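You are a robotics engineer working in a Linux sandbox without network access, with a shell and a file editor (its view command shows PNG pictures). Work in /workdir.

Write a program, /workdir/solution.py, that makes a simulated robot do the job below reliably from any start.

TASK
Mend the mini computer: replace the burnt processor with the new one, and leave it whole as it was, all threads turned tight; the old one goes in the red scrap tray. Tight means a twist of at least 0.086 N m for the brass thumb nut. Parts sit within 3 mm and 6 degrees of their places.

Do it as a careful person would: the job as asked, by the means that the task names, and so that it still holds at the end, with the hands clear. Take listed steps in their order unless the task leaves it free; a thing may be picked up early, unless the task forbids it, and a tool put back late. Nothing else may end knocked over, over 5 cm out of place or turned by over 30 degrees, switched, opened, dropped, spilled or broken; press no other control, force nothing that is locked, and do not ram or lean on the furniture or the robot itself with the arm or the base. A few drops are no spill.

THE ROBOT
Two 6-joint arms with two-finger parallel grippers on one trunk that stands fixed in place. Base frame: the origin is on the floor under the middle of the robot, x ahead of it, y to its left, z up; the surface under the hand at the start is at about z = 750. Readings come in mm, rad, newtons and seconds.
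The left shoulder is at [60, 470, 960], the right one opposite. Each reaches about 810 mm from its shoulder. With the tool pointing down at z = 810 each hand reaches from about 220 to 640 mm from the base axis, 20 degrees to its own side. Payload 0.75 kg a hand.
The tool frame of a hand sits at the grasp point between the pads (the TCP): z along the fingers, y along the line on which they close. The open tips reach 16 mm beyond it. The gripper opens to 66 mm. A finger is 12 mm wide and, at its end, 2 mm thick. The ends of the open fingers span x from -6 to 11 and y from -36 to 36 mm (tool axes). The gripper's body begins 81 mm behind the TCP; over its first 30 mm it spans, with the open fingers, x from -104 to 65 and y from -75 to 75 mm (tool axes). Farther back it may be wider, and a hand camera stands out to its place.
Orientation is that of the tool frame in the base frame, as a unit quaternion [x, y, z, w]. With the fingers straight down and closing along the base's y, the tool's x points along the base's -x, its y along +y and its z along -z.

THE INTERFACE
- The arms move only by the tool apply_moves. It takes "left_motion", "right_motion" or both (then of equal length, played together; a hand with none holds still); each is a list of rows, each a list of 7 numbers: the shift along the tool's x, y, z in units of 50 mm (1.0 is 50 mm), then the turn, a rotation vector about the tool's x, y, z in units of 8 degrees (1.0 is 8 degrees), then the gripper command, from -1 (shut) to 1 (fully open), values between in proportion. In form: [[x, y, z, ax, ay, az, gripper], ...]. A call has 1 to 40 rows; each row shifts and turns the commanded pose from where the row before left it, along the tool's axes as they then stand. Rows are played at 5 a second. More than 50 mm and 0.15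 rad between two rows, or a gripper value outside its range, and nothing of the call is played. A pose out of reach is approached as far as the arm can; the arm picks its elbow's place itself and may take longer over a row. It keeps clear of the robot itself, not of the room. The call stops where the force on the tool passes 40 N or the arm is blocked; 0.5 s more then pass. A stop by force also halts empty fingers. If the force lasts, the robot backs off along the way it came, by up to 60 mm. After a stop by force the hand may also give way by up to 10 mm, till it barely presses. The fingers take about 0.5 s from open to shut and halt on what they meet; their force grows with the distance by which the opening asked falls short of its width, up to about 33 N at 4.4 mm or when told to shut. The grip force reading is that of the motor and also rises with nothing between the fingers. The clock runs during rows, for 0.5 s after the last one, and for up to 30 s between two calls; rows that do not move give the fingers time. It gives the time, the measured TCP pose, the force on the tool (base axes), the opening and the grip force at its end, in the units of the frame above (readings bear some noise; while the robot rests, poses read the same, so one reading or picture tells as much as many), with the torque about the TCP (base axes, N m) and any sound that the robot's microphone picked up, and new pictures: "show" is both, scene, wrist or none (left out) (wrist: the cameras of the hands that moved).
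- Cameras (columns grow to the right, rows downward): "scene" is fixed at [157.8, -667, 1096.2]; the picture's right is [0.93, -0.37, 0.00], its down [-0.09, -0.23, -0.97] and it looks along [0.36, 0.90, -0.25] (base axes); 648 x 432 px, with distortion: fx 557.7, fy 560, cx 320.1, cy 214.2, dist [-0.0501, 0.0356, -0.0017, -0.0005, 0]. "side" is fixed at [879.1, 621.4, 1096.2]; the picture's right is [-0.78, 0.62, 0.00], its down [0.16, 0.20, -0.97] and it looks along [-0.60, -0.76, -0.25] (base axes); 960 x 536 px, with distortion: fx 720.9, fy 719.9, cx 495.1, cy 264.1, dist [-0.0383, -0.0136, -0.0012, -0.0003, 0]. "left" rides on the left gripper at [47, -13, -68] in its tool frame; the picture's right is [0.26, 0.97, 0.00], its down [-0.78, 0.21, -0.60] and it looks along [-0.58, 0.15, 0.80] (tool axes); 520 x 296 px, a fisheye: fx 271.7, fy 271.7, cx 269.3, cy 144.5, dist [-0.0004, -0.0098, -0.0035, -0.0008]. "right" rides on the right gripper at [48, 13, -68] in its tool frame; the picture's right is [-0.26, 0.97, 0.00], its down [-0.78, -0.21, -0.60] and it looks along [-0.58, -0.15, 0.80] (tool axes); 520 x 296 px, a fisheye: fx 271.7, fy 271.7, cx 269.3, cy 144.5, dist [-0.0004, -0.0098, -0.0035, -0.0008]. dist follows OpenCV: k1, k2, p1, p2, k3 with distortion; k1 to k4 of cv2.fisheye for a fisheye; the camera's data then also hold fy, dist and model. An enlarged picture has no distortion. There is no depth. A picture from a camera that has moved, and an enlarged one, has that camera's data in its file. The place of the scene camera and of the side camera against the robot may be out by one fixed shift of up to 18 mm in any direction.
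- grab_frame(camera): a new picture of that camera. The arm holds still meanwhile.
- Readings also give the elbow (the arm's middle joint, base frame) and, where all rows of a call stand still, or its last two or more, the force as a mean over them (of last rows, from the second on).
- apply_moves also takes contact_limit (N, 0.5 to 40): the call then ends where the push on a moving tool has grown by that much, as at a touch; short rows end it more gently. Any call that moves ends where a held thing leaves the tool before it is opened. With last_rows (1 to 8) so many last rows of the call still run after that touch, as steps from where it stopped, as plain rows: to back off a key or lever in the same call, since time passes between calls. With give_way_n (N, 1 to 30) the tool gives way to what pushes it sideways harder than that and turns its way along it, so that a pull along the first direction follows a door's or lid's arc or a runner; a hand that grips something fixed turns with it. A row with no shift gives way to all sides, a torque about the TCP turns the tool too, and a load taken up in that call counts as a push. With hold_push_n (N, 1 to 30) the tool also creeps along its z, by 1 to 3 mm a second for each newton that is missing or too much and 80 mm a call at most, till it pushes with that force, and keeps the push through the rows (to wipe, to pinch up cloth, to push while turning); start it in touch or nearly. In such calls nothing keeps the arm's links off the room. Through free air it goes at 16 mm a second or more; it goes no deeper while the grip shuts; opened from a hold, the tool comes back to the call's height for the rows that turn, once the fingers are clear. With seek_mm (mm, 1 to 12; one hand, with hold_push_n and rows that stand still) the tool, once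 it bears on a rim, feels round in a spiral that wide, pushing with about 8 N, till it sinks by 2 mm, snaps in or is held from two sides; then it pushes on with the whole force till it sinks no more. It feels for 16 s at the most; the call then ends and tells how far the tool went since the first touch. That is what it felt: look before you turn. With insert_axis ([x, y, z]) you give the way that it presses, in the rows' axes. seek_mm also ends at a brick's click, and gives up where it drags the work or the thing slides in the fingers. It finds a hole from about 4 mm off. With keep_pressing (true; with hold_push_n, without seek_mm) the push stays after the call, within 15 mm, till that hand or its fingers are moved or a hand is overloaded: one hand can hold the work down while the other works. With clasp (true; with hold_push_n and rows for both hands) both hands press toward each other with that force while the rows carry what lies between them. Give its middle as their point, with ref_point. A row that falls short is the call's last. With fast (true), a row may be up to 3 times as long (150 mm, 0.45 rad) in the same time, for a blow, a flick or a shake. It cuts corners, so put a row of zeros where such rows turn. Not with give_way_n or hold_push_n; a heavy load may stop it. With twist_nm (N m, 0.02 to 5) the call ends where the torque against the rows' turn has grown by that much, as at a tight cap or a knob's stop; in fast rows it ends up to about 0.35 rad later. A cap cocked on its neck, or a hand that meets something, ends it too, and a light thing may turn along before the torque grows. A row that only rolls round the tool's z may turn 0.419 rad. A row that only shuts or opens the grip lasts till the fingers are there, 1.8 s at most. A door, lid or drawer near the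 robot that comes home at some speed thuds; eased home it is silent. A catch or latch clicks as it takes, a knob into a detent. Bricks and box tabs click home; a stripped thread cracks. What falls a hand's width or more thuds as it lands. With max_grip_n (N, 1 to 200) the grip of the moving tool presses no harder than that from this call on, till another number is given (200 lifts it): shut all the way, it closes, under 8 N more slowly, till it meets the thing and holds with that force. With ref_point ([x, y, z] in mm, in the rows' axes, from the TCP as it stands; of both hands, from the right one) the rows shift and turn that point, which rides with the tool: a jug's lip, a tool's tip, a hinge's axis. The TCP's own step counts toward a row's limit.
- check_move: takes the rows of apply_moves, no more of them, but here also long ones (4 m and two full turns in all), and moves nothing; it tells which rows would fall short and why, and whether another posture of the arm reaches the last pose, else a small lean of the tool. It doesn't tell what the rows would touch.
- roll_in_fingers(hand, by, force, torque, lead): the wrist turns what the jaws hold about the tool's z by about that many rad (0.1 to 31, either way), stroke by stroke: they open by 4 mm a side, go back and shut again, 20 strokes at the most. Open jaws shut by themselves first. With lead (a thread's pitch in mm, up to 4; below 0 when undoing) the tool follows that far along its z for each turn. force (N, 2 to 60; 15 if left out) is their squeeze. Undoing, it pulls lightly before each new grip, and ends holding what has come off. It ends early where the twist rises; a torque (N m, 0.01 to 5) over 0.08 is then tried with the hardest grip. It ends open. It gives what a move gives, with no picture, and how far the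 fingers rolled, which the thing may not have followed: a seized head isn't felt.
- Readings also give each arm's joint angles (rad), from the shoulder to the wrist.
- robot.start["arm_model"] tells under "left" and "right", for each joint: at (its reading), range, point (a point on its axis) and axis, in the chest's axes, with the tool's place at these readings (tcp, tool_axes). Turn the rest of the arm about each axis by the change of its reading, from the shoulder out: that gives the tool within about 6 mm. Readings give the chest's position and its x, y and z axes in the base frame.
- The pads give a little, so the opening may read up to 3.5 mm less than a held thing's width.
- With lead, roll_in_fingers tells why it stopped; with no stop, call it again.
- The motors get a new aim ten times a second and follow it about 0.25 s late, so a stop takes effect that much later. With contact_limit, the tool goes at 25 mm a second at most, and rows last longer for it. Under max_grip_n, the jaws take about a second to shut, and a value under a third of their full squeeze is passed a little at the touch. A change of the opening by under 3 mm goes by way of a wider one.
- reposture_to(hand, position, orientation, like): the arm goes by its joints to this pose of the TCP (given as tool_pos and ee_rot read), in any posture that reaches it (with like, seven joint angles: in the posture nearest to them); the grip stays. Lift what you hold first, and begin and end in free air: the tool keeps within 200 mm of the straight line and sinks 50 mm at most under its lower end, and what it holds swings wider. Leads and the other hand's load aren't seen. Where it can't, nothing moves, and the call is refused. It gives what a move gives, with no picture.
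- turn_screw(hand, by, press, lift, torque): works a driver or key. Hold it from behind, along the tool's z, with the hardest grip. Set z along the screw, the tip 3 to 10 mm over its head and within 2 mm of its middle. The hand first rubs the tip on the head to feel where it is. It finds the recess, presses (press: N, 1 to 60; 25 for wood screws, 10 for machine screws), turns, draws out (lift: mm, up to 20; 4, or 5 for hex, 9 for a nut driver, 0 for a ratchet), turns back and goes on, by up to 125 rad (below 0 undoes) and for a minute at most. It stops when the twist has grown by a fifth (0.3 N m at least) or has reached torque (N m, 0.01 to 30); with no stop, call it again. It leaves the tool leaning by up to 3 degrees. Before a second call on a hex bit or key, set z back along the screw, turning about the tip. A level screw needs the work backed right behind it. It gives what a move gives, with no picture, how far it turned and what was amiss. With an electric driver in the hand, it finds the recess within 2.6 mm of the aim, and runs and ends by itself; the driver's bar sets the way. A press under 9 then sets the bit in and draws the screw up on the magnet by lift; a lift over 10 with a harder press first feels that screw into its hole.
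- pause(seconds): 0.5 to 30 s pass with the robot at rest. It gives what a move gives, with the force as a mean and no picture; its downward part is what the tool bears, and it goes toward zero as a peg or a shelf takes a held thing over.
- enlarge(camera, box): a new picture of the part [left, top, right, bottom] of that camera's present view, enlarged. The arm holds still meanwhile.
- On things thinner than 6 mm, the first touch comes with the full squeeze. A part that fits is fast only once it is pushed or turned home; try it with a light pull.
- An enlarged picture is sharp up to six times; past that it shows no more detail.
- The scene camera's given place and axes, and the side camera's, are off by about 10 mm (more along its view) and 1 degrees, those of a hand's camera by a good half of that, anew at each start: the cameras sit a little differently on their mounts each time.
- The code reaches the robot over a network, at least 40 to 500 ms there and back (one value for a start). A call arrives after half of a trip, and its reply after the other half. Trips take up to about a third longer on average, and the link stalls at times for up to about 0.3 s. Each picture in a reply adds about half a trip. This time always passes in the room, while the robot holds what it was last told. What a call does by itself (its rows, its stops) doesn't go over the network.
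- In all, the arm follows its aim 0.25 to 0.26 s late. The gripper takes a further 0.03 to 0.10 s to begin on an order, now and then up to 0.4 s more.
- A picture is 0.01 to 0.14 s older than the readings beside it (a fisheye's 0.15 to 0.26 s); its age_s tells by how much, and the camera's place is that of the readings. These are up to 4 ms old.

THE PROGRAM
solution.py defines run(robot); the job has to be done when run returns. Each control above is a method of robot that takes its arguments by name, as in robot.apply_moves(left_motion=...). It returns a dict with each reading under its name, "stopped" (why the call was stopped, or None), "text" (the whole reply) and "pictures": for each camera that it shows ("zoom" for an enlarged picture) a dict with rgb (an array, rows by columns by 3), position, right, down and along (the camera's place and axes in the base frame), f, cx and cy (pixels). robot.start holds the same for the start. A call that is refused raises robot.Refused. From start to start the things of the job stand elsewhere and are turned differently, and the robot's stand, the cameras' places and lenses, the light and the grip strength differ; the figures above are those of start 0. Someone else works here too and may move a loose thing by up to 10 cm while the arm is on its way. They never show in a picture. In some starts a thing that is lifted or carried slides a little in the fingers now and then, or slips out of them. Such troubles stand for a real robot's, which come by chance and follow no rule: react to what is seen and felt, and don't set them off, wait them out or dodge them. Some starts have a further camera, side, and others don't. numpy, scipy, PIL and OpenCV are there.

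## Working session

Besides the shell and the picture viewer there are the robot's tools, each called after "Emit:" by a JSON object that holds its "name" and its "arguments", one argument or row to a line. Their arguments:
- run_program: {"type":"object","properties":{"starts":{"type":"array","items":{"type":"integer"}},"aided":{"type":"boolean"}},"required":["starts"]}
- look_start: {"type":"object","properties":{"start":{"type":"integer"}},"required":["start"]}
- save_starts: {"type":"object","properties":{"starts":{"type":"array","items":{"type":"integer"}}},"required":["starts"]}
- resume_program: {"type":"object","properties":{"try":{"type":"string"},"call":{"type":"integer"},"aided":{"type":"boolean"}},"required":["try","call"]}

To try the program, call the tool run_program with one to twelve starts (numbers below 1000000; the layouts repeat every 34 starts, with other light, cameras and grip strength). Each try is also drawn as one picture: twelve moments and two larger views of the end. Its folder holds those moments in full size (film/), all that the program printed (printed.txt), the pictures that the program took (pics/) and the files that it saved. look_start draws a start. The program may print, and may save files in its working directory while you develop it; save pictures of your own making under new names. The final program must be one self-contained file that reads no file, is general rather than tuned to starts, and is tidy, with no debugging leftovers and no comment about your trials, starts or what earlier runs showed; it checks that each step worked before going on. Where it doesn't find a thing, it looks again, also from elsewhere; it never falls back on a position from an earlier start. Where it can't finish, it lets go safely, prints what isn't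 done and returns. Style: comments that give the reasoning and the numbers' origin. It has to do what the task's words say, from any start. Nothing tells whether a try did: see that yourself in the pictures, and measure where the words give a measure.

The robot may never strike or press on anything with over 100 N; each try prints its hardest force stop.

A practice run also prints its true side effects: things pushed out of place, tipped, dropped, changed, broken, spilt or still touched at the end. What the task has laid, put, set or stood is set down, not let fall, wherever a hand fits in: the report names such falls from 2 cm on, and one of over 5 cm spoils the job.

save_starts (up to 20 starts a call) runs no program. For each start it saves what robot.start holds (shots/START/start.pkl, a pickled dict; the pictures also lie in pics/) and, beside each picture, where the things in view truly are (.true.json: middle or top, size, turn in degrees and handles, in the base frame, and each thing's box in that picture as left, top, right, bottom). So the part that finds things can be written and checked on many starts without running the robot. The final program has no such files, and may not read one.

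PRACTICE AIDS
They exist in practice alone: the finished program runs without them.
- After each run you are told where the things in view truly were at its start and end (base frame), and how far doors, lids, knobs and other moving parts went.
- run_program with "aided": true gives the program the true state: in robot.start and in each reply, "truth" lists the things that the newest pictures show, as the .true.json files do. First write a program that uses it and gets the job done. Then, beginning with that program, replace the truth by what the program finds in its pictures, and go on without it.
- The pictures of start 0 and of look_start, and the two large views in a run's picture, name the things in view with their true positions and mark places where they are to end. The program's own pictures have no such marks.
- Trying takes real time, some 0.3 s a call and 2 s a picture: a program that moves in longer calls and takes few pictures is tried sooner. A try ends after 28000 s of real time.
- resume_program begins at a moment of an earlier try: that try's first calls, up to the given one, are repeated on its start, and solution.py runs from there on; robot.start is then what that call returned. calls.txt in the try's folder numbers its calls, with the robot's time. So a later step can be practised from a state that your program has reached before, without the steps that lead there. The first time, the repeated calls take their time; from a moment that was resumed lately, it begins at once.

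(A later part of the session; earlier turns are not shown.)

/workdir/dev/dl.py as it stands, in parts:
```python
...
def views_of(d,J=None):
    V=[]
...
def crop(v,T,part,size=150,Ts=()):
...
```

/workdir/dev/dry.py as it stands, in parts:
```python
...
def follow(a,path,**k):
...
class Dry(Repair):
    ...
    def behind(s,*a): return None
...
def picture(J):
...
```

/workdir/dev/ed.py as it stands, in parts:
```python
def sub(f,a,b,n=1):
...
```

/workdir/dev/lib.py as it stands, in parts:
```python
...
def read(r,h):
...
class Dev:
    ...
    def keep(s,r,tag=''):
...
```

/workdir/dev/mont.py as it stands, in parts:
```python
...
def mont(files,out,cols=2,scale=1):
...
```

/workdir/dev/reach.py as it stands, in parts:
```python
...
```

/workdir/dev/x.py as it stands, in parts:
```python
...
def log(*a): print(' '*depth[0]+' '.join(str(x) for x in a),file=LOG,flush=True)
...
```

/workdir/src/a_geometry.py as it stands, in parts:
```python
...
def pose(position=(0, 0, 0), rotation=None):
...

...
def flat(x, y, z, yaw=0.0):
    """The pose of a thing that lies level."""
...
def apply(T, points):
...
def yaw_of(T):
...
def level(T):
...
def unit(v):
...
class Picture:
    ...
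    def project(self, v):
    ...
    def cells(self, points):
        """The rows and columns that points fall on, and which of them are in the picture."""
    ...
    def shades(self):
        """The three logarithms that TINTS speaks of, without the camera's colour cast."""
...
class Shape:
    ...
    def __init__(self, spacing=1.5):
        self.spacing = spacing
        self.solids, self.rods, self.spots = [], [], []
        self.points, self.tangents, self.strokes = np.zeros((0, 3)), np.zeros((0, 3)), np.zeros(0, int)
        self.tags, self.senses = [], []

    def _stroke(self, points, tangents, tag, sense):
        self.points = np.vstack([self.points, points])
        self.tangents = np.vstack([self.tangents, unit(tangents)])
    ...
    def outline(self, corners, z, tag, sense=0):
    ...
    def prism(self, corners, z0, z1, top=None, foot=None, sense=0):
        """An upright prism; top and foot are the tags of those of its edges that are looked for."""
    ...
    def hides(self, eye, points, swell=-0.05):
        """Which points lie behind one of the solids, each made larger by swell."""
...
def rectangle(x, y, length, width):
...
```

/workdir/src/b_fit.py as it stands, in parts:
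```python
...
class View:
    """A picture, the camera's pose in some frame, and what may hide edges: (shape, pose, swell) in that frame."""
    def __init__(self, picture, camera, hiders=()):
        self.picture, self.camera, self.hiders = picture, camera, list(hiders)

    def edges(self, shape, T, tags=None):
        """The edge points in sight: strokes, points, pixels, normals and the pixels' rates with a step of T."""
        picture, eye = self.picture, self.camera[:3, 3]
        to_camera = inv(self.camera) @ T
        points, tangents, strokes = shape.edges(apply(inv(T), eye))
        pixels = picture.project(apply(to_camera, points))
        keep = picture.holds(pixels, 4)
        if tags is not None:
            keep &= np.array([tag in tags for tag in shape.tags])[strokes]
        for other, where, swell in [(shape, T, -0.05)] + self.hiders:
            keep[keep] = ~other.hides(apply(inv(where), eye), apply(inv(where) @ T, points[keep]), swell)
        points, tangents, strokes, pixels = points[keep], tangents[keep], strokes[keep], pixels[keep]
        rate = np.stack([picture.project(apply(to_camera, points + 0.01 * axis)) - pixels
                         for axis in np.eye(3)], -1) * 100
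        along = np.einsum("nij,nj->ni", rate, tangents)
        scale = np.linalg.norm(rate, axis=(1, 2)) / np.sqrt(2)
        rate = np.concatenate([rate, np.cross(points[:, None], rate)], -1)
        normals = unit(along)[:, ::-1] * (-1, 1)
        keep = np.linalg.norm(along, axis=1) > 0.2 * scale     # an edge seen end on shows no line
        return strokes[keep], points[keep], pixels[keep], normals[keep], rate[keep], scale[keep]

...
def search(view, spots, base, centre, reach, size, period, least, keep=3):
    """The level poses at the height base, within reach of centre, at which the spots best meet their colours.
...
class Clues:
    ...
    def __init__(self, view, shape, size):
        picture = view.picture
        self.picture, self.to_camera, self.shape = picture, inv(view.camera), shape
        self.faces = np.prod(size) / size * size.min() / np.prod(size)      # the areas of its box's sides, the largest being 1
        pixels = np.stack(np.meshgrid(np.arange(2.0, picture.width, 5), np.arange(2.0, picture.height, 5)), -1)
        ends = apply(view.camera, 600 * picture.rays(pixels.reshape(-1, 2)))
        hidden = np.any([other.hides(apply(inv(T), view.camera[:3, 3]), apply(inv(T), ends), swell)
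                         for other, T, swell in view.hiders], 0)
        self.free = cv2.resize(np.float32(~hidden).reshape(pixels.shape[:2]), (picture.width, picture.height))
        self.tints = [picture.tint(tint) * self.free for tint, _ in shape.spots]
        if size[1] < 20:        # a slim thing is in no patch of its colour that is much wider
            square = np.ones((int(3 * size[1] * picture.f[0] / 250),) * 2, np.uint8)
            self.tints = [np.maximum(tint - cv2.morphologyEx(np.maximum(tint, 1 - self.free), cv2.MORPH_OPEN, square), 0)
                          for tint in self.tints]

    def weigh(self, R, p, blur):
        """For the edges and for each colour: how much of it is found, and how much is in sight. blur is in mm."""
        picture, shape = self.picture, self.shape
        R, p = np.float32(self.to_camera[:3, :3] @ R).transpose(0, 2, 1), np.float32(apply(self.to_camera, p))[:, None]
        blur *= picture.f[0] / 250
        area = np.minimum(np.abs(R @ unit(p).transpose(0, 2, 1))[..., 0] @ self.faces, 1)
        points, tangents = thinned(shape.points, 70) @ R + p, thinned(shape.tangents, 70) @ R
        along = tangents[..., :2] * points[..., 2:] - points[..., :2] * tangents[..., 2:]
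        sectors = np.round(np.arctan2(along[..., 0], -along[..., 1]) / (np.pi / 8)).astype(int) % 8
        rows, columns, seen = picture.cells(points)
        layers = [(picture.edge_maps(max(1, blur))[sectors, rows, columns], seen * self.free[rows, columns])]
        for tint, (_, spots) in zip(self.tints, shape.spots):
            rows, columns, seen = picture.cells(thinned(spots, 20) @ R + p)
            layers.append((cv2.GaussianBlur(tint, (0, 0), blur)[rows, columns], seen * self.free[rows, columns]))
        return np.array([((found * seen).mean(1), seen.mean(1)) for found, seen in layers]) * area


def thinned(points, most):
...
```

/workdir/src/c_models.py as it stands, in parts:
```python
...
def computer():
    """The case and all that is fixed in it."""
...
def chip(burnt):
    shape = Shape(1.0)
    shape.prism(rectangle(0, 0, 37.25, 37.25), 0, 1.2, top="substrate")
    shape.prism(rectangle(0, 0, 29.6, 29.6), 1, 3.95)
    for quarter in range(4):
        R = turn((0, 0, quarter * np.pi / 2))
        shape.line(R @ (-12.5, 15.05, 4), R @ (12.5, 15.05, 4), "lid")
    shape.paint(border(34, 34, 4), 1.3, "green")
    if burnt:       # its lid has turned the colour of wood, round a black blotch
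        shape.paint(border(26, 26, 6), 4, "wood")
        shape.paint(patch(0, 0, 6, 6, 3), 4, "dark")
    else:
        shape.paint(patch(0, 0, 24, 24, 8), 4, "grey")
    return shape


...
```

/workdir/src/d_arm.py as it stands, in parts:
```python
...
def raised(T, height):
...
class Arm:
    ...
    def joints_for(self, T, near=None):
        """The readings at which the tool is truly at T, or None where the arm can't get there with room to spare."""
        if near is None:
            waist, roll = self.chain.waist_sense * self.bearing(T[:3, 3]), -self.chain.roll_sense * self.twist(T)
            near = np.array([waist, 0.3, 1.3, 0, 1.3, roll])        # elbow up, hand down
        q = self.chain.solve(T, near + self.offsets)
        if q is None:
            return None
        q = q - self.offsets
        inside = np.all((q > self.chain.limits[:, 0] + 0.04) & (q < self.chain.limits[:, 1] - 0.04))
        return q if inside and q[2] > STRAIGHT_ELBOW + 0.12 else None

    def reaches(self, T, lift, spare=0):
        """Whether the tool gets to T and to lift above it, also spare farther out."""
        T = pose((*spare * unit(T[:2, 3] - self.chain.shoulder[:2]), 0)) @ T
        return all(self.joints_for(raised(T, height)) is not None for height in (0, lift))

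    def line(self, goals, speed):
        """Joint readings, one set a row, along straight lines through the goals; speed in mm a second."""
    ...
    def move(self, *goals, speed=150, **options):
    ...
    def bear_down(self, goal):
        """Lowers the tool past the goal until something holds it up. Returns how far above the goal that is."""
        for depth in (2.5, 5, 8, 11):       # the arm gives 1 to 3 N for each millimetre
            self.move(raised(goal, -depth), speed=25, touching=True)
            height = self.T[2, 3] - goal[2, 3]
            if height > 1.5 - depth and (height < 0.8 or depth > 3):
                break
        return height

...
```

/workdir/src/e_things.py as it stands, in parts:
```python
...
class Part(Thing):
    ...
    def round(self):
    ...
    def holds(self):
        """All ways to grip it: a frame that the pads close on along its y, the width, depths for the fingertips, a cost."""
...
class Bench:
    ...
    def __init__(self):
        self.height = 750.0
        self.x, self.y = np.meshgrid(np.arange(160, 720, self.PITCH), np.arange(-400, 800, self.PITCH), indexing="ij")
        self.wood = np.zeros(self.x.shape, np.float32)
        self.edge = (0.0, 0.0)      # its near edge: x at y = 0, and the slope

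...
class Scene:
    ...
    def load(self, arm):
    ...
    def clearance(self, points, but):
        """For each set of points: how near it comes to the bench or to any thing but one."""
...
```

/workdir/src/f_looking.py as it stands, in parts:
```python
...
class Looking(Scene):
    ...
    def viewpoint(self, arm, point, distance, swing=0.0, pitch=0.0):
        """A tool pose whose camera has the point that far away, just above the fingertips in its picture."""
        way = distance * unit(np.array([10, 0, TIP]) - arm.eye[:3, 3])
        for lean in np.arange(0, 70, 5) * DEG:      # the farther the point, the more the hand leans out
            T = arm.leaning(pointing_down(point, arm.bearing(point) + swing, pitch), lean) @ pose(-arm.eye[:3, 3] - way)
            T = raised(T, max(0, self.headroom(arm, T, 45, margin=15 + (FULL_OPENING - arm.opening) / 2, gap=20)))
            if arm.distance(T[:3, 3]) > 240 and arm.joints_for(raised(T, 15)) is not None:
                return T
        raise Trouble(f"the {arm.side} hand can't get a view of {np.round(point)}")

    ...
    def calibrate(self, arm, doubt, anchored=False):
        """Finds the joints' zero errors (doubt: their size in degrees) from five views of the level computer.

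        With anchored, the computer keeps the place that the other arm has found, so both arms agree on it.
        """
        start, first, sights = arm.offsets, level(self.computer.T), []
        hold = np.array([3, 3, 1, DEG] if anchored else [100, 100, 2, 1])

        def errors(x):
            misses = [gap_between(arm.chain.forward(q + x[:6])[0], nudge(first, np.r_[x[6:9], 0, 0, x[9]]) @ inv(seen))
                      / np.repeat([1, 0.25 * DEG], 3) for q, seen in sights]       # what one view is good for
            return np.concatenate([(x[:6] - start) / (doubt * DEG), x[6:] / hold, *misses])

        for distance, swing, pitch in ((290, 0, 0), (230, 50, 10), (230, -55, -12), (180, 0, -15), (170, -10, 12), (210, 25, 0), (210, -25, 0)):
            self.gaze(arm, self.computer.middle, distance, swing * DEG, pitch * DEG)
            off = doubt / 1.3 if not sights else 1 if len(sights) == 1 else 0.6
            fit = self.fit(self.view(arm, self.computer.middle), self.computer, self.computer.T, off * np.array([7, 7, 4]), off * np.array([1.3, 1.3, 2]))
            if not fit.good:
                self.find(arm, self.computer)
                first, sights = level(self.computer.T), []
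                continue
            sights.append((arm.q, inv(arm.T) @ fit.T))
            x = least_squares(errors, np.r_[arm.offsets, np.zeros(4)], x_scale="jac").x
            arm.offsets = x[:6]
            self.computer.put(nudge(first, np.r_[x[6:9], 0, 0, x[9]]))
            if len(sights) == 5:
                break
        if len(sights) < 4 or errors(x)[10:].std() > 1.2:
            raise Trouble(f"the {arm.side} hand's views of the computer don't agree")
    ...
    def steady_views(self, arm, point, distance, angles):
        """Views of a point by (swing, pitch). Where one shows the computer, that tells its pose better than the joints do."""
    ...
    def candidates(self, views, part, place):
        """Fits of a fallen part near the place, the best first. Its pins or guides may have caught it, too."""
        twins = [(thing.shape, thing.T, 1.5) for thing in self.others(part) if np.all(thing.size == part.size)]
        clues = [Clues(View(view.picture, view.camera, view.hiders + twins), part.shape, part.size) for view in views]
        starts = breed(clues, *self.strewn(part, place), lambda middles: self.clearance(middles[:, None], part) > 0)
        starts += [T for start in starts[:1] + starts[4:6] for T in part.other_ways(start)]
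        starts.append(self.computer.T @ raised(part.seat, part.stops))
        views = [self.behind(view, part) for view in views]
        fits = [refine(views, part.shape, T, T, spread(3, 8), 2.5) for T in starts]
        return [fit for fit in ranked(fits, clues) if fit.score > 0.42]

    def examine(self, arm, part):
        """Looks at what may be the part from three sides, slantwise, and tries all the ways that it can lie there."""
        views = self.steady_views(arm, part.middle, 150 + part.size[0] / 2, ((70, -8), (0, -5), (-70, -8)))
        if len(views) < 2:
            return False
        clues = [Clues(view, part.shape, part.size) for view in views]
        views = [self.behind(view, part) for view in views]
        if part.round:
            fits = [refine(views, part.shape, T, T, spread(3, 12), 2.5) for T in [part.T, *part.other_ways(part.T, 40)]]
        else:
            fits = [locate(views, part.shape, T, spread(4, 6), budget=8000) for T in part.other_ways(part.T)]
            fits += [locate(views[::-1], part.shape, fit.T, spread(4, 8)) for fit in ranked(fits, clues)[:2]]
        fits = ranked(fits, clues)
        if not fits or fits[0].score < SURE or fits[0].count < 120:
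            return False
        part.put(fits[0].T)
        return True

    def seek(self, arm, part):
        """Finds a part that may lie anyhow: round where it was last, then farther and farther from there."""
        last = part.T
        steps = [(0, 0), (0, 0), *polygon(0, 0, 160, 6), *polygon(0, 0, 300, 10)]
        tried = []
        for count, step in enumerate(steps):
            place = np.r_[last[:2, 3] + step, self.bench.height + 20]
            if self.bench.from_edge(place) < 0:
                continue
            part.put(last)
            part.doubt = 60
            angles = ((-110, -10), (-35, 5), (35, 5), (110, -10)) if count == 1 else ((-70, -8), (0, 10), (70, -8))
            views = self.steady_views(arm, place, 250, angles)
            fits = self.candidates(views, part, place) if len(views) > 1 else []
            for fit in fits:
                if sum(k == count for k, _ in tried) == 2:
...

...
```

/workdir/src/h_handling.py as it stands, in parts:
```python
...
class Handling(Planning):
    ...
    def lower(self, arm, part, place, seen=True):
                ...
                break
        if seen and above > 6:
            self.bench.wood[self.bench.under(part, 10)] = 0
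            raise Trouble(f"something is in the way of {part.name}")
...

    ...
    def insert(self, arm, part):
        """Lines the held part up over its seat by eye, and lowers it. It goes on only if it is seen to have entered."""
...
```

```bash
cd /workdir/runs; python - <<'E'
import sys,re; sys.path.insert(0,'/workdir/dev')
from x import *
for f in sorted(glob.glob('/workdir/runs/0[23][129]_start*/log.txt')):
    L=open(f).read().split('\n')
    for i,l in enumerate(L):
        if '##' in l and 'out of reach' in l or "TROUBLE" in l and "can't reach" in l and 'TROUBLE' not in L[i-1]:
            k=i
            while not re.match(r'\s*\d+ (fit|move)',L[k]): k-=1
            n=int(L[k].split()[0]); d=os.path.dirname(f)
            ps=[p for p in sorted(glob.glob(d+'/*_v.pkl')) if int(os.path.basename(p)[:-6])<=n]
            q=pickle.load(open(ps[-1],'rb')) if ps else None
            ctx=[x.strip()[2:50] for x in L[max(0,i-40):i] if x.strip().startswith('>')][-1:]
            print(d[-12:],n,q and q['q'],l.strip()[-90:] if '##' not in l else re.search(r'\(row.*',l).group(0)[:70],ctx)
E
```

```text
s/029_start1 560 [ 1.06  0.64  1.54 -0.01  0.97 -1.55] (row 1: the arm is stretched; short by 0.0 mm and 0.07 rad)'] ['551 t1038 slide [426.6 -41.4 749.1]@-131']
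/031_start19 67 [ 0.99  0.99  0.9  -0.04  0.92 -0.03] (row 1: the arm can't take that pose from this posture; short by 0.0 m ['52 t71 slide [429.8 116.  746.8]@-64']
/031_start19 373 [0.37 1.11 0.78 0.12 1.93 0.29] TROUBLE the left arm can't reach [483. 274. 775.] ['372 t521 let_go L nut0 None']
/031_start19 696 [ 0.83  0.99  0.88 -0.04  1.59 -2.98] TROUBLE the left arm can't reach [399.  90. 795.] ['678 t931 any_grip L nut1']
/031_start27 797 [ 0.71  1.03  0.83 -0.16  1.8  -1.25] TROUBLE the left arm can't reach [433. 179. 798.] ['779 t1235 any_grip L new processor']
/031_start27 806 [ 0.88  0.29  2.41 -2.37  0.47  1.87] (row 5: the arm can't take that pose from this posture; short by 9.0 m ['804 t1273 any_grip L new processor']
/031_start31 412 [ 0.31  0.33  2.48  0.01 -0.32  0.08] (row 4: the arm can't take that pose from this posture; short by 14.0  ['412 t584 take L clamp bar']
s/031_start4 413 [ 0.89  0.38  2.34 -0.01 -0.27 -0.03] (row 4: the arm can't take that pose from this posture; short by 28.0  ['413 t620 refind L computer']
s/031_start5 531 [ 0.87  0.25  2.16 -1.35  0.35  1.97] TROUBLE the left arm can't reach [413. 170. 820.] ['529 t756 any_grip L clamp bar']
s/031_start9 247 [ 1.14  0.25  2.19 -0.86  0.68 -1.36] (row 4: the arm would meet the robot's body; short by 9.0 mm and 0.017 ['245 t379 any_grip L nut0']
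s/031_start9 478 [ 0.78  1.16  0.63 -0.36  1.82 -0.6 ] TROUBLE the left arm can't reach [460. 151. 785.] ['477 t752 let_go L nut1 None']
032_start136 41 [ 0.84  0.73  1.37 -0.02  1.07 -0.55] (row 1: the arm can't take that pose from this posture; short by 0.0 m ['32 t43 slide [433.8 114.5 747.7]@-77']
032_start136 375 [ 0.27  0.67  1.77  1.44  0.68 -2.19] TROUBLE the left arm can't reach the place for a thumb nut ['373 t609 parking L nut1']
032_start136 428 [ 0.38  0.05  2.58  0.01  0.07 -0.07] (row 4: the arm can't take that pose from this posture; short by 7.0 m ['426 t689 any_grip L nut1']
032_start136 438 [ 0.36  0.08  2.57  0.38  0.06 -0.48] (row 3: the arm can't take that pose from this posture; short by 9.0 m ['436 t704 any_grip L nut1']
032_start136 448 [ 0.38  0.07  2.59  0.48  0.06 -0.58] TROUBLE the left arm can't reach [366. 349. 787.] ['446 t716 any_grip L nut1']
032_start136 457 [ 0.38  0.07  2.57  0.21  0.07 -0.28] (row 3: the arm can't take that pose from this posture; short by 9.0 m ['455 t730 any_grip L nut1']
032_start136 467 [ 0.38  0.07  2.58  0.31  0.05 -0.4 ] (row 2: the arm can't take that pose from this posture; short by 9.0 m ['465 t743 any_grip L nut1']
032_start136 477 [ 0.38  0.07  2.57  0.41  0.07 -0.51] (row 3: the arm can't take that pose from this posture; short by 7.0 m ['475 t756 any_grip L nut1']
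032_start136 478 [ 0.38  0.07  2.57  0.41  0.07 -0.51] (row 2: the arm can't take that pose from this posture; short by 6.0 m ['478 t760 recover nut1']
032_start136 487 [ 0.37  0.05  2.57  0.18  0.08 -0.28] TROUBLE the left arm can't reach [367. 347. 788.] ['485 t770 any_grip L nut1']
032_start143 657 [ 0.8   0.63  1.46 -0.39  0.72  0.78] TROUBLE the left arm can't reach [494. 129. 798.] ['655 t1075 any_grip L new processor']
032_start144 857 [ 0.7   0.62  1.57  0.33  0.42 -0.  ] (row 4: the arm can't take that pose from this posture; short by 3.0 m ['849 t1333 any_grip L new processor']
032_start147 584 [ 0.3   1.16  0.57  0.01  1.76 -0.11] TROUBLE the left arm can't reach the place for the new processor ['582 t981 parking L new processor']
```

```bash
cd /workdir/runs; grep -nE "DROP|SEEK|PRINT|=== step" 032_start137/log.txt | cut -c1-200 | head -12;  grep -nE "DROP|SEEK|PRINT|=== step" 032_start141/log.txt | cut -c1-200 | tail -12; ls 032_start137/seek* 032_start141/seek*
```

```text
1:=== step 0 find the computer and the new processor call 0 t 0.0
63:=== step 1 bring the computer within reach call 32 t 52.4
121:=== step take_out fan bracket call 72 t 129.6
150:=== step put_in fan bracket call 88 t 156.8
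163:  DROP the fan bracket at [-51. -32.  79.] gap 0.0
166: PRINT Setback: the left arm was stopped: dropped on purpose.
191:   SEEK fan bracket rounds 2 ok true (array([-81., -95.,  19.]), 26) err (array([-0. , -0.8,  0.4]), 0)
233: PRINT Setback: the left arm was stopped: stopped in row 11 (left hand): the held thing left the tool; the commanded pose is now the measured one.
258:   SEEK fan bracket rounds 2 ok true (array([-121.,  -89.,    9.]), 3) err (array([-0.3, -0.2, -0.3]), 0)
292:=== step take_out fan bracket call 183 t 339.1
311:   DROP the fan bracket at [-74. -48.  82.] gap 0.0
315: PRINT Setback: the left arm was stopped: dropped on purpose.
261:   SEEK fan bracket rounds 2 ok true (array([-15.,  44.,  45.]), 36) err (array([-0.1, -1.2,  0.9]), 1)
268: PRINT Setback: the left hand can't get at the fan bracket.
308: PRINT Setback: the fan bracket isn't seen where it should be.
349:=== step take_out nut0 call 203 t 305.3
423:   DROP a thumb nut at [-43. -15.  84.] gap 0.1
427: PRINT Setback: the left arm was stopped: dropped on purpose.
452:   SEEK nut0 rounds 2 ok true (array([-46., -43.,  24.]), 90) err (array([ 0.5, -0.1,  0.5]), 0)
480:=== step take_out nut1 call 295 t 471.1
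562:   DROP a thumb nut at [26.  5. 83.] gap 0.2
566: PRINT Setback: the left arm was stopped: dropped on purpose.
732:   SEEK nut1 rounds 21 LOST true (array([40., 23., 24.]), 90) err False
735: PRINT Setback: a thumb nut is nowhere to be seen.
032_start137/seek_104.pkl
032_start137/seek_149.pkl
032_start137/seek_199.pkl
032_start141/seek_054.pkl
032_start141/seek_139.pkl
032_start141/seek_267.pkl
032_start141/seek_367.pkl
```

```bash
cd /workdir/runs; sed -n 315,375p 032_start137/log.txt | grep -v "move\|fit comp" | cut -c1-200; sed -n 566,640p 032_start141/log.txt | grep -E "CANDS|examine" | cut -c1-220; python - <<'E'
import sys; sys.path.insert(0,'/workdir/dev')
from x import *
from mont import mont
a=pickle.load(open('/workdir/runs/032_start137/seek_199.pkl','rb')); b=pickle.load(open('/workdir/runs/032_start141/seek_367.pkl','rb'))
fs=['/workdir/runs/032_start137/%03d_v.jpg'%n for n in a['rounds'][0]['ns']]+['/workdir/runs/032_start141/%03d_v.jpg'%n for r in b['rounds'][:2] for n in r['ns']]
print(fs); mont(fs[:9],'/tmp/m.png',3,0.8)
E
```

```text
 PRINT Setback: the left arm was stopped: dropped on purpose.
 > 193 t354 recover fan bracket
  > 196 t360 refind L computer
  > 199 t365 refind L fan bracket
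   > 199 t365 seek L fan bracket
    CANDS [('[-38.3 -32.7  41.2]@-180', 55, 0.78), ('[-38.3 -32.7  41.2]@-180', 55, 0.78), ('[-38.3 -32.7  41.2]@-180', 55, 0.78), ('[-38.3 -32.7  41.2]@-180', 55, 0.78)] 5.9s
    > 205 t378 examine L fan bracket
    < examine True
   SEEK fan bracket rounds 2 ok true (array([-39., -39.,  45.]), 56) err (array([ 0.1, -0.6,  0.4]), -1)
 > 211 t395 park L fan bracket
  > 211 t395 take L fan bracket
   > 211 t395 any_grip L fan bracket
    TROUBLE the left hand can't get at the fan bracket
   TROUBLE the left hand can't get at the fan bracket
  TROUBLE the left hand can't get at the fan bracket
 PRINT Setback: the left hand can't get at the fan bracket.
 > 211 t395 recover fan bracket
  > 213 t405 refind L computer
  > 215 t408 refind L fan bracket
   217 fit fan bracket 0.89/346  [ 0.1 -0.6 -0.4] [-0.2 -0.1  0.1]  0.1s
 > 217 t410 park L fan bracket
  > 217 t410 take L fan bracket
   > 217 t410 any_grip L fan bracket
    TROUBLE the left hand can't get at the fan bracket
   TROUBLE the left hand can't get at the fan bracket
  TROUBLE the left hand can't get at the fan bracket
 PRINT Setback: the left hand can't get at the fan bracket.
 > 217 t410 recover fan bracket
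  > 219 t416 refind L computer
  > 221 t417 refind L fan bracket
   223 fit fan bracket 0.89/339  [ 0.  -0.1 -0.1] [-0. -0.  0.]  0.1s
 > 223 t420 park L fan bracket
  > 223 t420 take L fan bracket
   > 223 t420 any_grip L fan bracket
    CANDS [] 4.7s
    CANDS [('[39.5 24.5 32. ]@134', 160, 0.54), ('[39.5 24.4 31.7]@83', 163, 0.52), ('[39.5 24.3 31.8]@86', 163, 0.52), ('[39.4 24.6 31.1]@67', 161, 0.52)] 6.1s
    > 381 t626 examine L nut1
    < examine False
    CANDS [('[41.3 24.4 37. ]@-83', 104, 0.64), ('[41.5 24.5 37.5]@-87', 104, 0.62), ('[41.8 25.2 37.9]@-87', 99, 0.66), ('[41.2 24.4 36.9]@-82', 104, 0.62)] 4.5s
    > 393 t654 examine L nut1
    < examine False
    CANDS [] 4.2s
    CANDS [('[-179.2  -93.4    8.2]@-45', 34, 0.46)] 4.2s
    > 411 t697 examine L nut1
    < examine False
['/workdir/runs/032_start137/201_v.jpg', '/workdir/runs/032_start137/203_v.jpg', '/workdir/runs/032_start137/205_v.jpg', '/workdir/runs/032_start141/369_v.jpg', '/workdir/runs/032_start141/371_v.jpg', '/workdir/runs/032_start141/373_v.jpg', '/workdir/runs/032_start141/375_v.jpg', '/workdir/runs/032_start141/377_v.jpg', '/workdir/runs/032_start141/379_v.jpg', '/workdir/runs/032_start141/381_v.jpg']
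```

View /tmp/m.png

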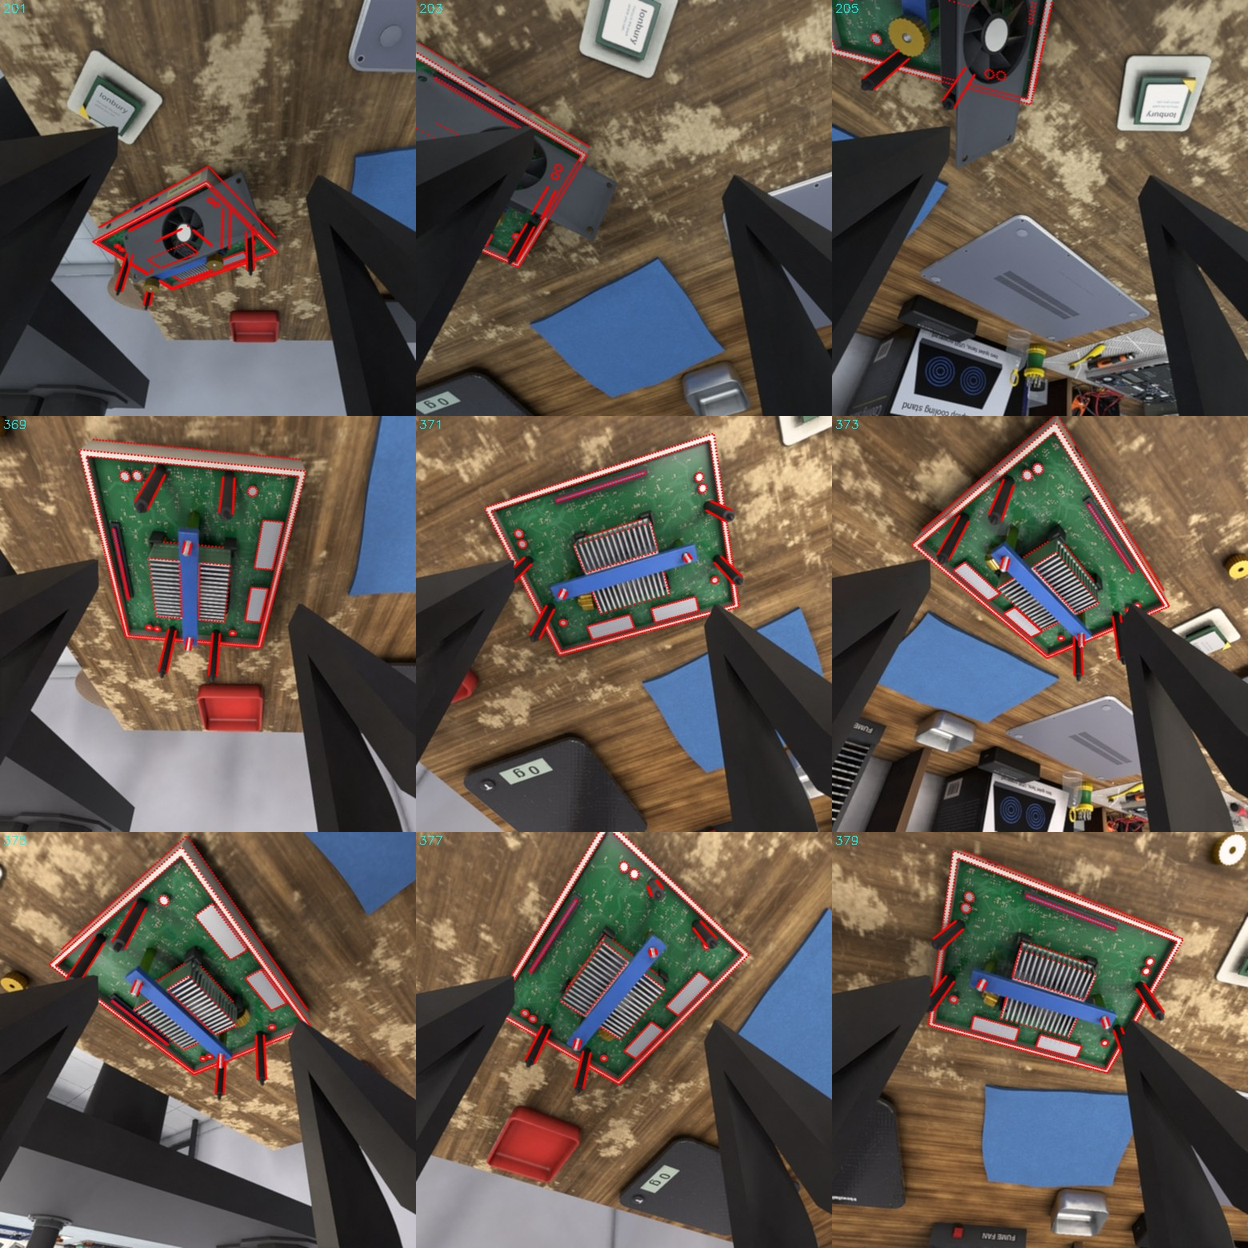

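```bash
cd /workdir; cat > dev/sk.py <<'E'
"""dev: saved real seeks (run 032+)"""
from dl import *
def seeks(pat='runs/0[3-9][0-9]_start*/seek_*.pkl'):
    out=[]
    for f in sorted(glob.glob('/workdir/'+pat),key=lambda f:(os.path.dirname(f),int(f.split('_')[-1][:-4]))):
        d=pickle.load(open(f,'rb')); d['dir']=os.path.dirname(f); d['id']=d['dir'].split('/')[-1].replace('_start','s')+'/'+f.split('_')[-1][:-4]; out.append(d)
    return out
def rviews(d,k,J=None): return views_of(dict(d,**d['rounds'][k]),J)
def tc(d): return apply(d['truth'][1],d['truth'][0]['centre'])
E
python - <<'E'
import sys; sys.path.insert(0,'/workdir/dev')
from sk import *
from mont import mont
ims=[]
for d in seeks():
    if d['truth'][0] and d['truth'][0]['tilt']>150 and d['part'] in(6,7) or d['id']=='032s142/'+'x':
        print(d['id'],d['truth'][0])
        for k,r in enumerate(d['rounds']):
            if not r['wide']: continue
            J,part,V=rviews(d,k)
            for v in V:
                px=v.picture.project(apply(inv(v.camera),tc(d)))
                if v.picture.holds(px,20) and len(ims)<24 and k<4: ims.append(crop(v,pose(tc(d)),part,200)); c=px.astype(int); print([round(float(np.median(s[c[1]-8:c[1]+8,c[0]-8:c[0]+8])),2) for s in v.picture.shades()],end=' ')
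        print()
mont(ims,'/tmp/m.png',6)
E
```

```text
032s140/565 {'name': 'new processor', 'centre': [370.0, 279.0, 752.0], 'size': [38.0, 38.0, 4.0], 'yaw': -119.0, 'tilt': 180, 'foot_top_z': [750.0, 755.0]}
[-0.21, -0.2, 0.48] [-0.33, -0.25, 0.21] [-0.31, -0.24, 0.35] [-0.25, -0.22, 0.42] [-0.24, -0.21, 0.2] 
032s143/617 {'name': 'new processor', 'centre': [502.0, 205.0, 752.0], 'size': [38.0, 38.0, 4.0], 'yaw': 157.0, 'tilt': 180, 'foot_top_z': [750.0, 754.0]}
[-0.46, -0.31, 0.04] [-0.4, -0.29, 0.19] [-0.47, -0.33, 0.11] [-0.37, -0.27, 0.27] [-0.43, -0.31, 0.2] [-0.43, -0.31, 0.18] [-0.07, -0.07, -0.68] 
032s144/615 {'name': 'new processor', 'centre': [404.0, 232.0, 755.0], 'size': [38.0, 38.0, 4.0], 'yaw': 169.0, 'tilt': 173, 'foot_top_z': [750.0, 760.0]}
[0.01, -0.01, -1.09] 
032s144/817 {'name': 'new processor', 'centre': [404.0, 232.0, 755.0], 'size': [38.0, 38.0, 4.0], 'yaw': 169.0, 'tilt': 173, 'foot_top_z': [750.0, 760.0]}
[-0.23, -0.14, 0.28] 
```

View /tmp/m.png

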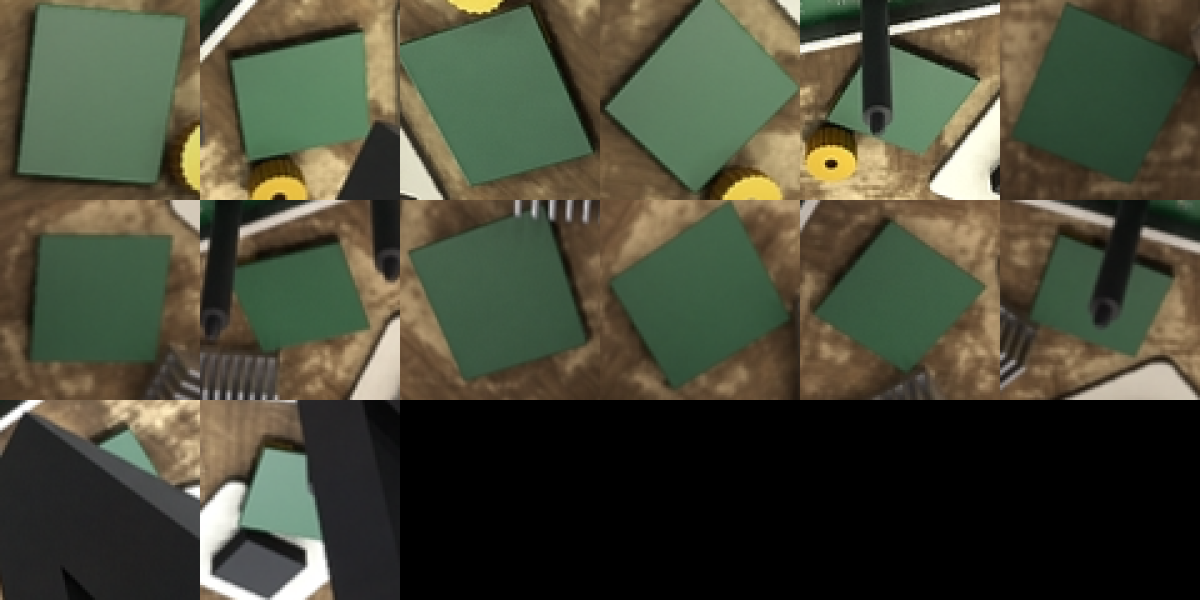

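```bash
cd /workdir; cat dev/ed.py; python - <<'E'
import sys; sys.path.insert(0,'/workdir/dev')
from sk import *
from mont import mont
ims=[]
for d in seeks():
    if d['T'] is not None and d['truth'][0]:
        J,part,V=rviews(d,-1); part.put(d['T'])
        pts=apply(part.T,part.shape.points); c=J.clearance(pts,part)
        bad=np.linalg.norm(part.middle-tc(d))>8
        if bad or abs(c)>1.5: print(d['id'],part.name,'clear %.1f'%c,'low %.1f'%(pts[:,2].min()-J.bench.height),'BAD'*int(bad))
        if bad: ims+=[crop(v,d['T'],part,250,[d['T']]) for v in V]
mont(ims,'/tmp/m.png',6,.8)
E
```

```text
def sub(f,a,b,n=1):
    f='/workdir/'+(f if '/' in f else __import__('glob').glob('/workdir/src/'+f+'_*.py')[0][9:])
    s=open(f).read(); assert s.count(a)>=1,(f,a); assert n==0 or s.count(a)==n,(f,a,s.count(a)); open(f,'w').write(s.replace(a,b))
def cut(f,start,end,new):
    f=__import__('glob').glob('/workdir/src/'+f+'_*.py')[0]; s=open(f).read(); assert s.count(start)==1,(start,s.count(start)); i=s.index(start); j=s.index(end,i) if end else len(s)
    open(f,'w').write(s[:i]+new+s[j:])
032s137/104 the fan bracket clear 6.0 low 12.8 
032s137/149 the fan bracket clear 1.8 low 12.1 
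032s137/199 the fan bracket clear 1.8 low 25.2 
032s138/067 the fan bracket clear 2.8 low 7.7 
032s138/111 the fan bracket clear 2.3 low 29.3 
032s139/096 the fan bracket clear 4.3 low 10.9 
032s139/125 the fan bracket clear 6.0 low 12.0 
032s140/056 the fan bracket clear 1.6 low 33.7 
032s140/101 the fan bracket clear 1.9 low 2.8 
032s140/201 the fan bracket clear 6.0 low 10.0 
032s140/565 the new processor clear -1.1 low 18.9 BAD
032s141/054 the fan bracket clear 3.2 low 67.5 
032s141/139 the fan bracket clear 1.6 low 33.6 
032s143/617 the new processor clear -5.0 low -4.1 BAD
032s144/615 the new processor clear -1.5 low 18.4 BAD
032s144/817 the new processor clear -1.5 low 15.7 BAD
032s145/093 the fan bracket clear 1.8 low 3.0 
032s145/628 the heat sink clear -1.5 low -1.5 
032s146/604 the burnt processor clear 4.1 low 4.5 
```

View /tmp/m.png

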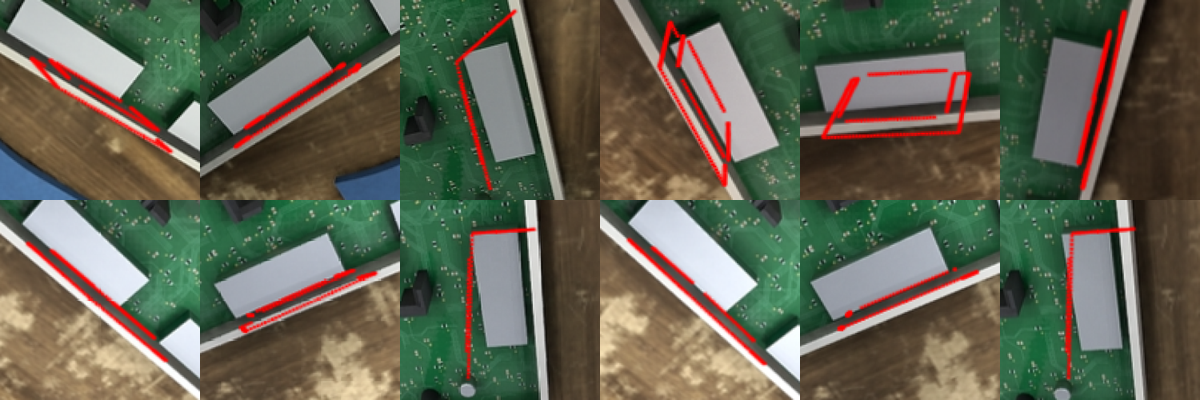

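```bash
cd /workdir; cp -r src /tmp/src_032; grep -h -A1 "> .*slide" runs/032_*/log.txt >/dev/null; grep -hE "grip 0 -> [0-3]\." runs/03[12]_*/log.txt | awk '{print $5}' | sort -n | uniq -c | tr '\n' ' '; python - <<'E'
import sys; sys.path.insert(0,'/workdir/dev')
from ed import *
# --- underside
sub('a','''        self.tags, self.senses = [], []

    def _stroke''','''        self.tags, self.senses = [], []
        self.underside = None       # the colour that all spots have from below, if that is another

    def _stroke''')
sub('c','''    shape.prism(rectangle(0, 0, 29.6, 29.6), 1, 3.95)
''','''    shape.outline(rectangle(0, 0, 36.85, 36.85), 0, "underside")        # drawn in, so that it shows only from below
    shape.underside = "green"
    shape.prism(rectangle(0, 0, 29.6, 29.6), 1, 3.95)
''')
sub('b','''        if size[1] < 20: ''','''        self.underside = shape.underside and picture.tint(shape.underside) * self.free
        if size[1] < 20: ''')
sub('b','''        area = np.minimum(np.abs(R @ unit(p).transpose(0, 2, 1))[..., 0] @ self.faces, 1)
''','''        sight = (R @ unit(p).transpose(0, 2, 1))[..., 0]
        area = np.minimum(np.abs(sight) @ self.faces, 1)
''')
sub('b','''        for tint, (_, spots) in zip(self.tints, shape.spots):
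            rows, columns, seen = picture.cells(thinned(spots, 20) @ R + p)
            layers.append((cv2.GaussianBlur(tint, (0, 0), blur)[rows, columns], seen * self.free[rows, columns]))
''','''        below = shape.underside and cv2.GaussianBlur(self.underside, (0, 0), blur)
        for tint, (_, spots) in zip(self.tints, shape.spots):
            rows, columns, seen = picture.cells(thinned(spots, 20) @ R + p)
            found = cv2.GaussianBlur(tint, (0, 0), blur)[rows, columns]
            if shape.underside:
                found = np.where(sight[:, 2:] > 0, below[rows, columns], found)
            layers.append((found, seen * self.free[rows, columns]))
''')
# --- known edges are no evidence
sub('b','''        self.picture, self.camera, self.hiders = picture, camera, list(hiders)
''','''        self.picture, self.camera, self.hiders = picture, camera, list(hiders)
        self.explained = None       # a mask of the pixels whose edges belong to other things

    def without_known_edges(self):
        """The view in which the hiders' own edges can't be taken for those of something else."""
        view = View(self.picture, self.camera, self.hiders)
        view.explained = np.zeros((self.picture.height, self.picture.width), np.uint8)
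        for hider in self.hiders:
            others = View(self.picture, self.camera, [other for other in self.hiders if other is not hider])
            _, _, pixels, normals, _, scale = others.edges(*hider[:2])
            along = normals[:, ::-1] * (1, -1) * scale[:, None]
            cv2.polylines(view.explained, np.int32(np.stack([pixels - along, pixels + along], 1) + 0.5), False, 1, 3)
        return view
''')
sub('b','''        if tags is not None:
            keep &=''','''        if self.explained is not None:
            keep[keep] = self.explained[tuple(np.int32(pixels[keep, ::-1] + 0.5).T)] == 0
        if tags is not None:
            keep &=''')
sub('f','''        views = [self.behind(view, part) for view in views]
''','''        views = [self.behind(view, part).without_known_edges() for view in views]
''',2)
sub('f','''    def examine(self, arm, part):
        """Looks at what may be the part from three sides, slantwise, and tries all the ways that it can lie there."""
        views = self.steady_views(arm, part.middle, 150 + part.size[0] / 2, ((70, -8), (0, -5), (-70, -8)))
''','''    def open_angles(self, arm, part, distance):
        """Three (swing, pitch), well apart and rather slantwise, from which other things hide little of the part."""
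        points, choices, picked = apply(part.T, thinned(part.shape.points, 40)), [], []
        for swing, pitch in itertools.product(range(-160, 161, 40), (-8, 20)):
            with contextlib.suppress(Trouble):
                eye = apply(self.viewpoint(arm, part.middle, distance, swing * DEG, pitch * DEG), arm.eye[:3, 3])
                hidden = [thing.shape.hides(apply(inv(thing.T), eye), apply(inv(thing.T), points)) for thing in self.others(part)]
                choices.append((np.any(hidden, 0).mean() + abs(swing) / 2000 + pitch / 400, unit(eye - part.middle), (swing, pitch)))
        while len(picked) < min(3, len(choices)):
            picked.append(min(choices, key=lambda one: one[0] + sum(10 * max(one[1] @ two[1] - 0.75, 0) ** 2 for two in picked)))
        return sorted((angles for *_, angles in picked), reverse=True)

    def examine(self, arm, part):
        """Looks at what may be the part from three sides, and tries all the ways that it can lie there."""
        distance = 150 + part.size[0] / 2
        views = self.steady_views(arm, part.middle, distance, self.open_angles(arm, part, distance))
''')
sub('f','''((-110, -10), (-35, 5), (35, 5), (110, -10)) if count == 1''','''((-160, -10), (-105, -10), (0, 22), (105, -10), (160, -10)) if count == 1''')
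# --- bench height
sub('f','''        start, first, sights = arm.offsets, level(self.computer.T), []
''','''        def on_bench():
            return flat(*self.computer.T[:2, 3], self.bench.height, yaw_of(self.computer.T))

        start, first, sights = arm.offsets, on_bench(), []
''')
sub('f','''first, sights = level(self.computer.T), []
                continue''','''first, sights = on_bench(), []
                continue''')
sub('e','''        self.height = 750.0
''','''        self.height = 750.0         # as the task gives it; the calibration refines it
''')
# --- reach
sub('d','''        return q if inside and q[2] > STRAIGHT_ELBOW + 0.12 else None
''','''        return q if inside and q[2] > STRAIGHT_ELBOW + 0.12 and q[4] > 0.12 else None
''')
sub('d','''        """Whether the tool gets to T and to lift above it, also spare farther out."""
        T = pose((*spare * unit(T[:2, 3] - self.chain.shoulder[:2]), 0)) @ T
        return all(self.joints_for(raised(T, height)) is not None for height in (0, lift))
''','''        """Whether the tool gets to T and to lift above it, also spare farther out. A straight wrist can't be steered."""
        T = pose((*spare * unit(T[:2, 3] - self.chain.shoulder[:2]), 0)) @ T
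        postures = (self.joints_for(raised(T, height)) for height in (0, lift))
        return all(q is not None and q[4] > 0.33 and abs(q[3]) < 1.8 for q in postures)
''')
sub('f','''arm.joints_for(raised(T, 15)) is not None:''','''arm.reaches(T, 15):''')
sub('d','''            self.move(raised(goal, -depth), speed=25, touching=True)
            height = self.T[2, 3] - goal[2, 3]
            if height > 1.5 - depth and (height < 0.8 or depth > 3):
''','''            stopped = self.follow(self.line([raised(goal, -depth)], 25), touching=True)
            height = self.T[2, 3] - goal[2, 3]
            if stopped or height > 1.5 - depth and (height < 0.8 or depth > 3):
''')
sub('h','''        if seen and above > 6:
''','''        if above > (6 if seen else 12):
''')
E
cat dev/dry.py
```

```text
     12 0.0       4 0.1       1 0.2       1 2.2       1 2.5       2 2.6       3 2.7       2 2.8       2 2.9 """offline dry run of the planning with an ideal robot and no pictures"""
import sys; sys.path.insert(0,'/workdir/dev')
from v import *
import v as V, time, traceback
from reach import truth
class Rb:
    start=pickle.load(open('/workdir/shots/0/start.pkl','rb')); Refused=KeyError
def follow(a,path,**k):
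    a.q=a.aim=path[-1].copy(); a.far=max(getattr(a,'far',0),a.distance(a.T[:3,3])); return None
Arm.follow=follow; Arm.run=lambda a,*x,**k:None
Arm.bear_down=lambda a,g:(a.move(g),0)[1]
class Dry(Repair):
    def see(s,*a): return True
    def view(s,*a): return None
    def spot(s,*a): return True
    def behind(s,*a): return None
    def calibrate(s,arm,*a,**k):
        for d,sw,p in ((290,0,0),(230,50,10),(230,-55,-12),(180,0,-15),(170,-10,12)): s.gaze(arm,s.computer.middle,d,sw*DEG,p*DEG)
    def marked_corner(s,*a): return 0
    def unscrew(s,arm,nut): s.around_nut(arm,nut); nut.put(nut.T,arm); arm.opening=0; arm.move(raised(arm.T,24))
    def screw_down(s,arm,nut,n): nut.put(s.seat_of(nut),s.computer)
    def ease_off(s,*a): pass
    def take(s,arm,part): arm.gap=part.size[1]-.5; super().take(arm,part)
    def insert(s,arm,part):
        m=arm.move
        def mv(*a,**k): m(*a,**k); arm.clicks+=1
        arm.move=mv; super().insert(arm,part); del arm.move
        part.put(s.seat_of(part,part.stops) if not part.round else part.T,arm)
    def slide(s,goal):
        s.left.gap=3; a=s.computer.T; super().slide(goal); b=s.computer.T
        s.notes.append('slide %d/%d'%(np.linalg.norm((b-a)[:2,3]),wrap(yaw_of(b)-yaw_of(a))/DEG))
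    def homing(s,*a):
        p=super().homing(*a); s.notes.append('rest back %d'%s.astray(s.rest,*place_of(p))); return p
    def hand_over(s,*a):
        p=super().hand_over(*a); s.notes.append('over %d %d'%(s.left.distance(p[:3,3]),s.right.distance(p[:3,3]))); return p
def build(i,rng=None):
    T=truth(i); J=Dry(Rb); J.notes=[]; b=J.bench; b.note=lambda *a,**k:None
    def at(n,z=750): return flat(*T[n]['centre'][:2],z,T[n]['yaw']*DEG)
    J.computer.put(at('opened mini computer')); J.rest.put(at('chip rest')); J.tray.put(at('red scrap tray'))
    cx,cy=(713,188) if i==31 else (T['red scrap tray']['centre'][0]+198,T['red scrap tray']['centre'][1]+298)
    if 'microfibre cloth' in T: cx,cy=T['microfibre cloth']['centre'][:2]
    edge=cx-378; w=(b.x>edge)&(b.y>cy-560)&(b.y<cy+640)
    w&=~((b.x>cx-103)&(abs(b.y-cy)<155)); w&=~((b.x>cx-120)&(abs(b.y-cy-305)<160)); w&=~((b.x>cx-55)&(abs(b.y-cy+273)<88)); w&=b.x<cx
    b.wood=w.astype(np.float32); b.edge=(edge,0)
    if rng is not None:
        t=[J.computer,J.rest,J.tray][rng.integers(3)]
        for _ in range(200):
            a=rng.uniform(0,7); P=pose(np.r_[np.cos(a),np.sin(a),0]*rng.uniform(50,100))@t.T
            if b.room([(o,10) for o in J.standing(t,J.new)])(apply(P,t.box())).min()>4: t.put(P); break
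        J.notes.append('moved '+t.name[4:])
    J.ready={J.left}; J.computer.home=J.computer.T; J.rest.home=J.rest.T; J.withdraw(J.right)
    return J
def go(i,rng=None,show=False):
    J=build(i,rng); t=time.time(); res='ok'
    try:
        for k,(name,step,*a) in enumerate(J.mending()+J.tidying()):
            if k: step(*a)
            if k==1: J.notes.append('studs %d'%J.stud_reach(*J.computer.T[:2,3],yaw_of(J.computer.T))[0])
            if k==8: J.snap=picture(J)
    except Exception as e: res='FAIL %s: %s'%(name,e if isinstance(e,Trouble) else traceback.format_exc()); J.snap=picture(J)
    print(i,res,J.notes,'%.0fs'%(time.time()-t),flush=True); return J
def picture(J):
    b=J.bench; im=np.repeat((b.wood*200).astype(np.uint8)[...,None],3,2)
    for t in J.standing(): im[b.under(t,0),:2]=(255,0)
    return np.ascontiguousarray(im[::-1,::-1])
if __name__=='__main__':
    seed=int(sys.argv[1]); I=[int(x) for x in sys.argv[2:]] or range(34)
    ims=[go(i,np.random.default_rng(seed*100+i) if seed else None).snap for i in I]
    mont(ims,'/tmp/m.png',4,1)
```

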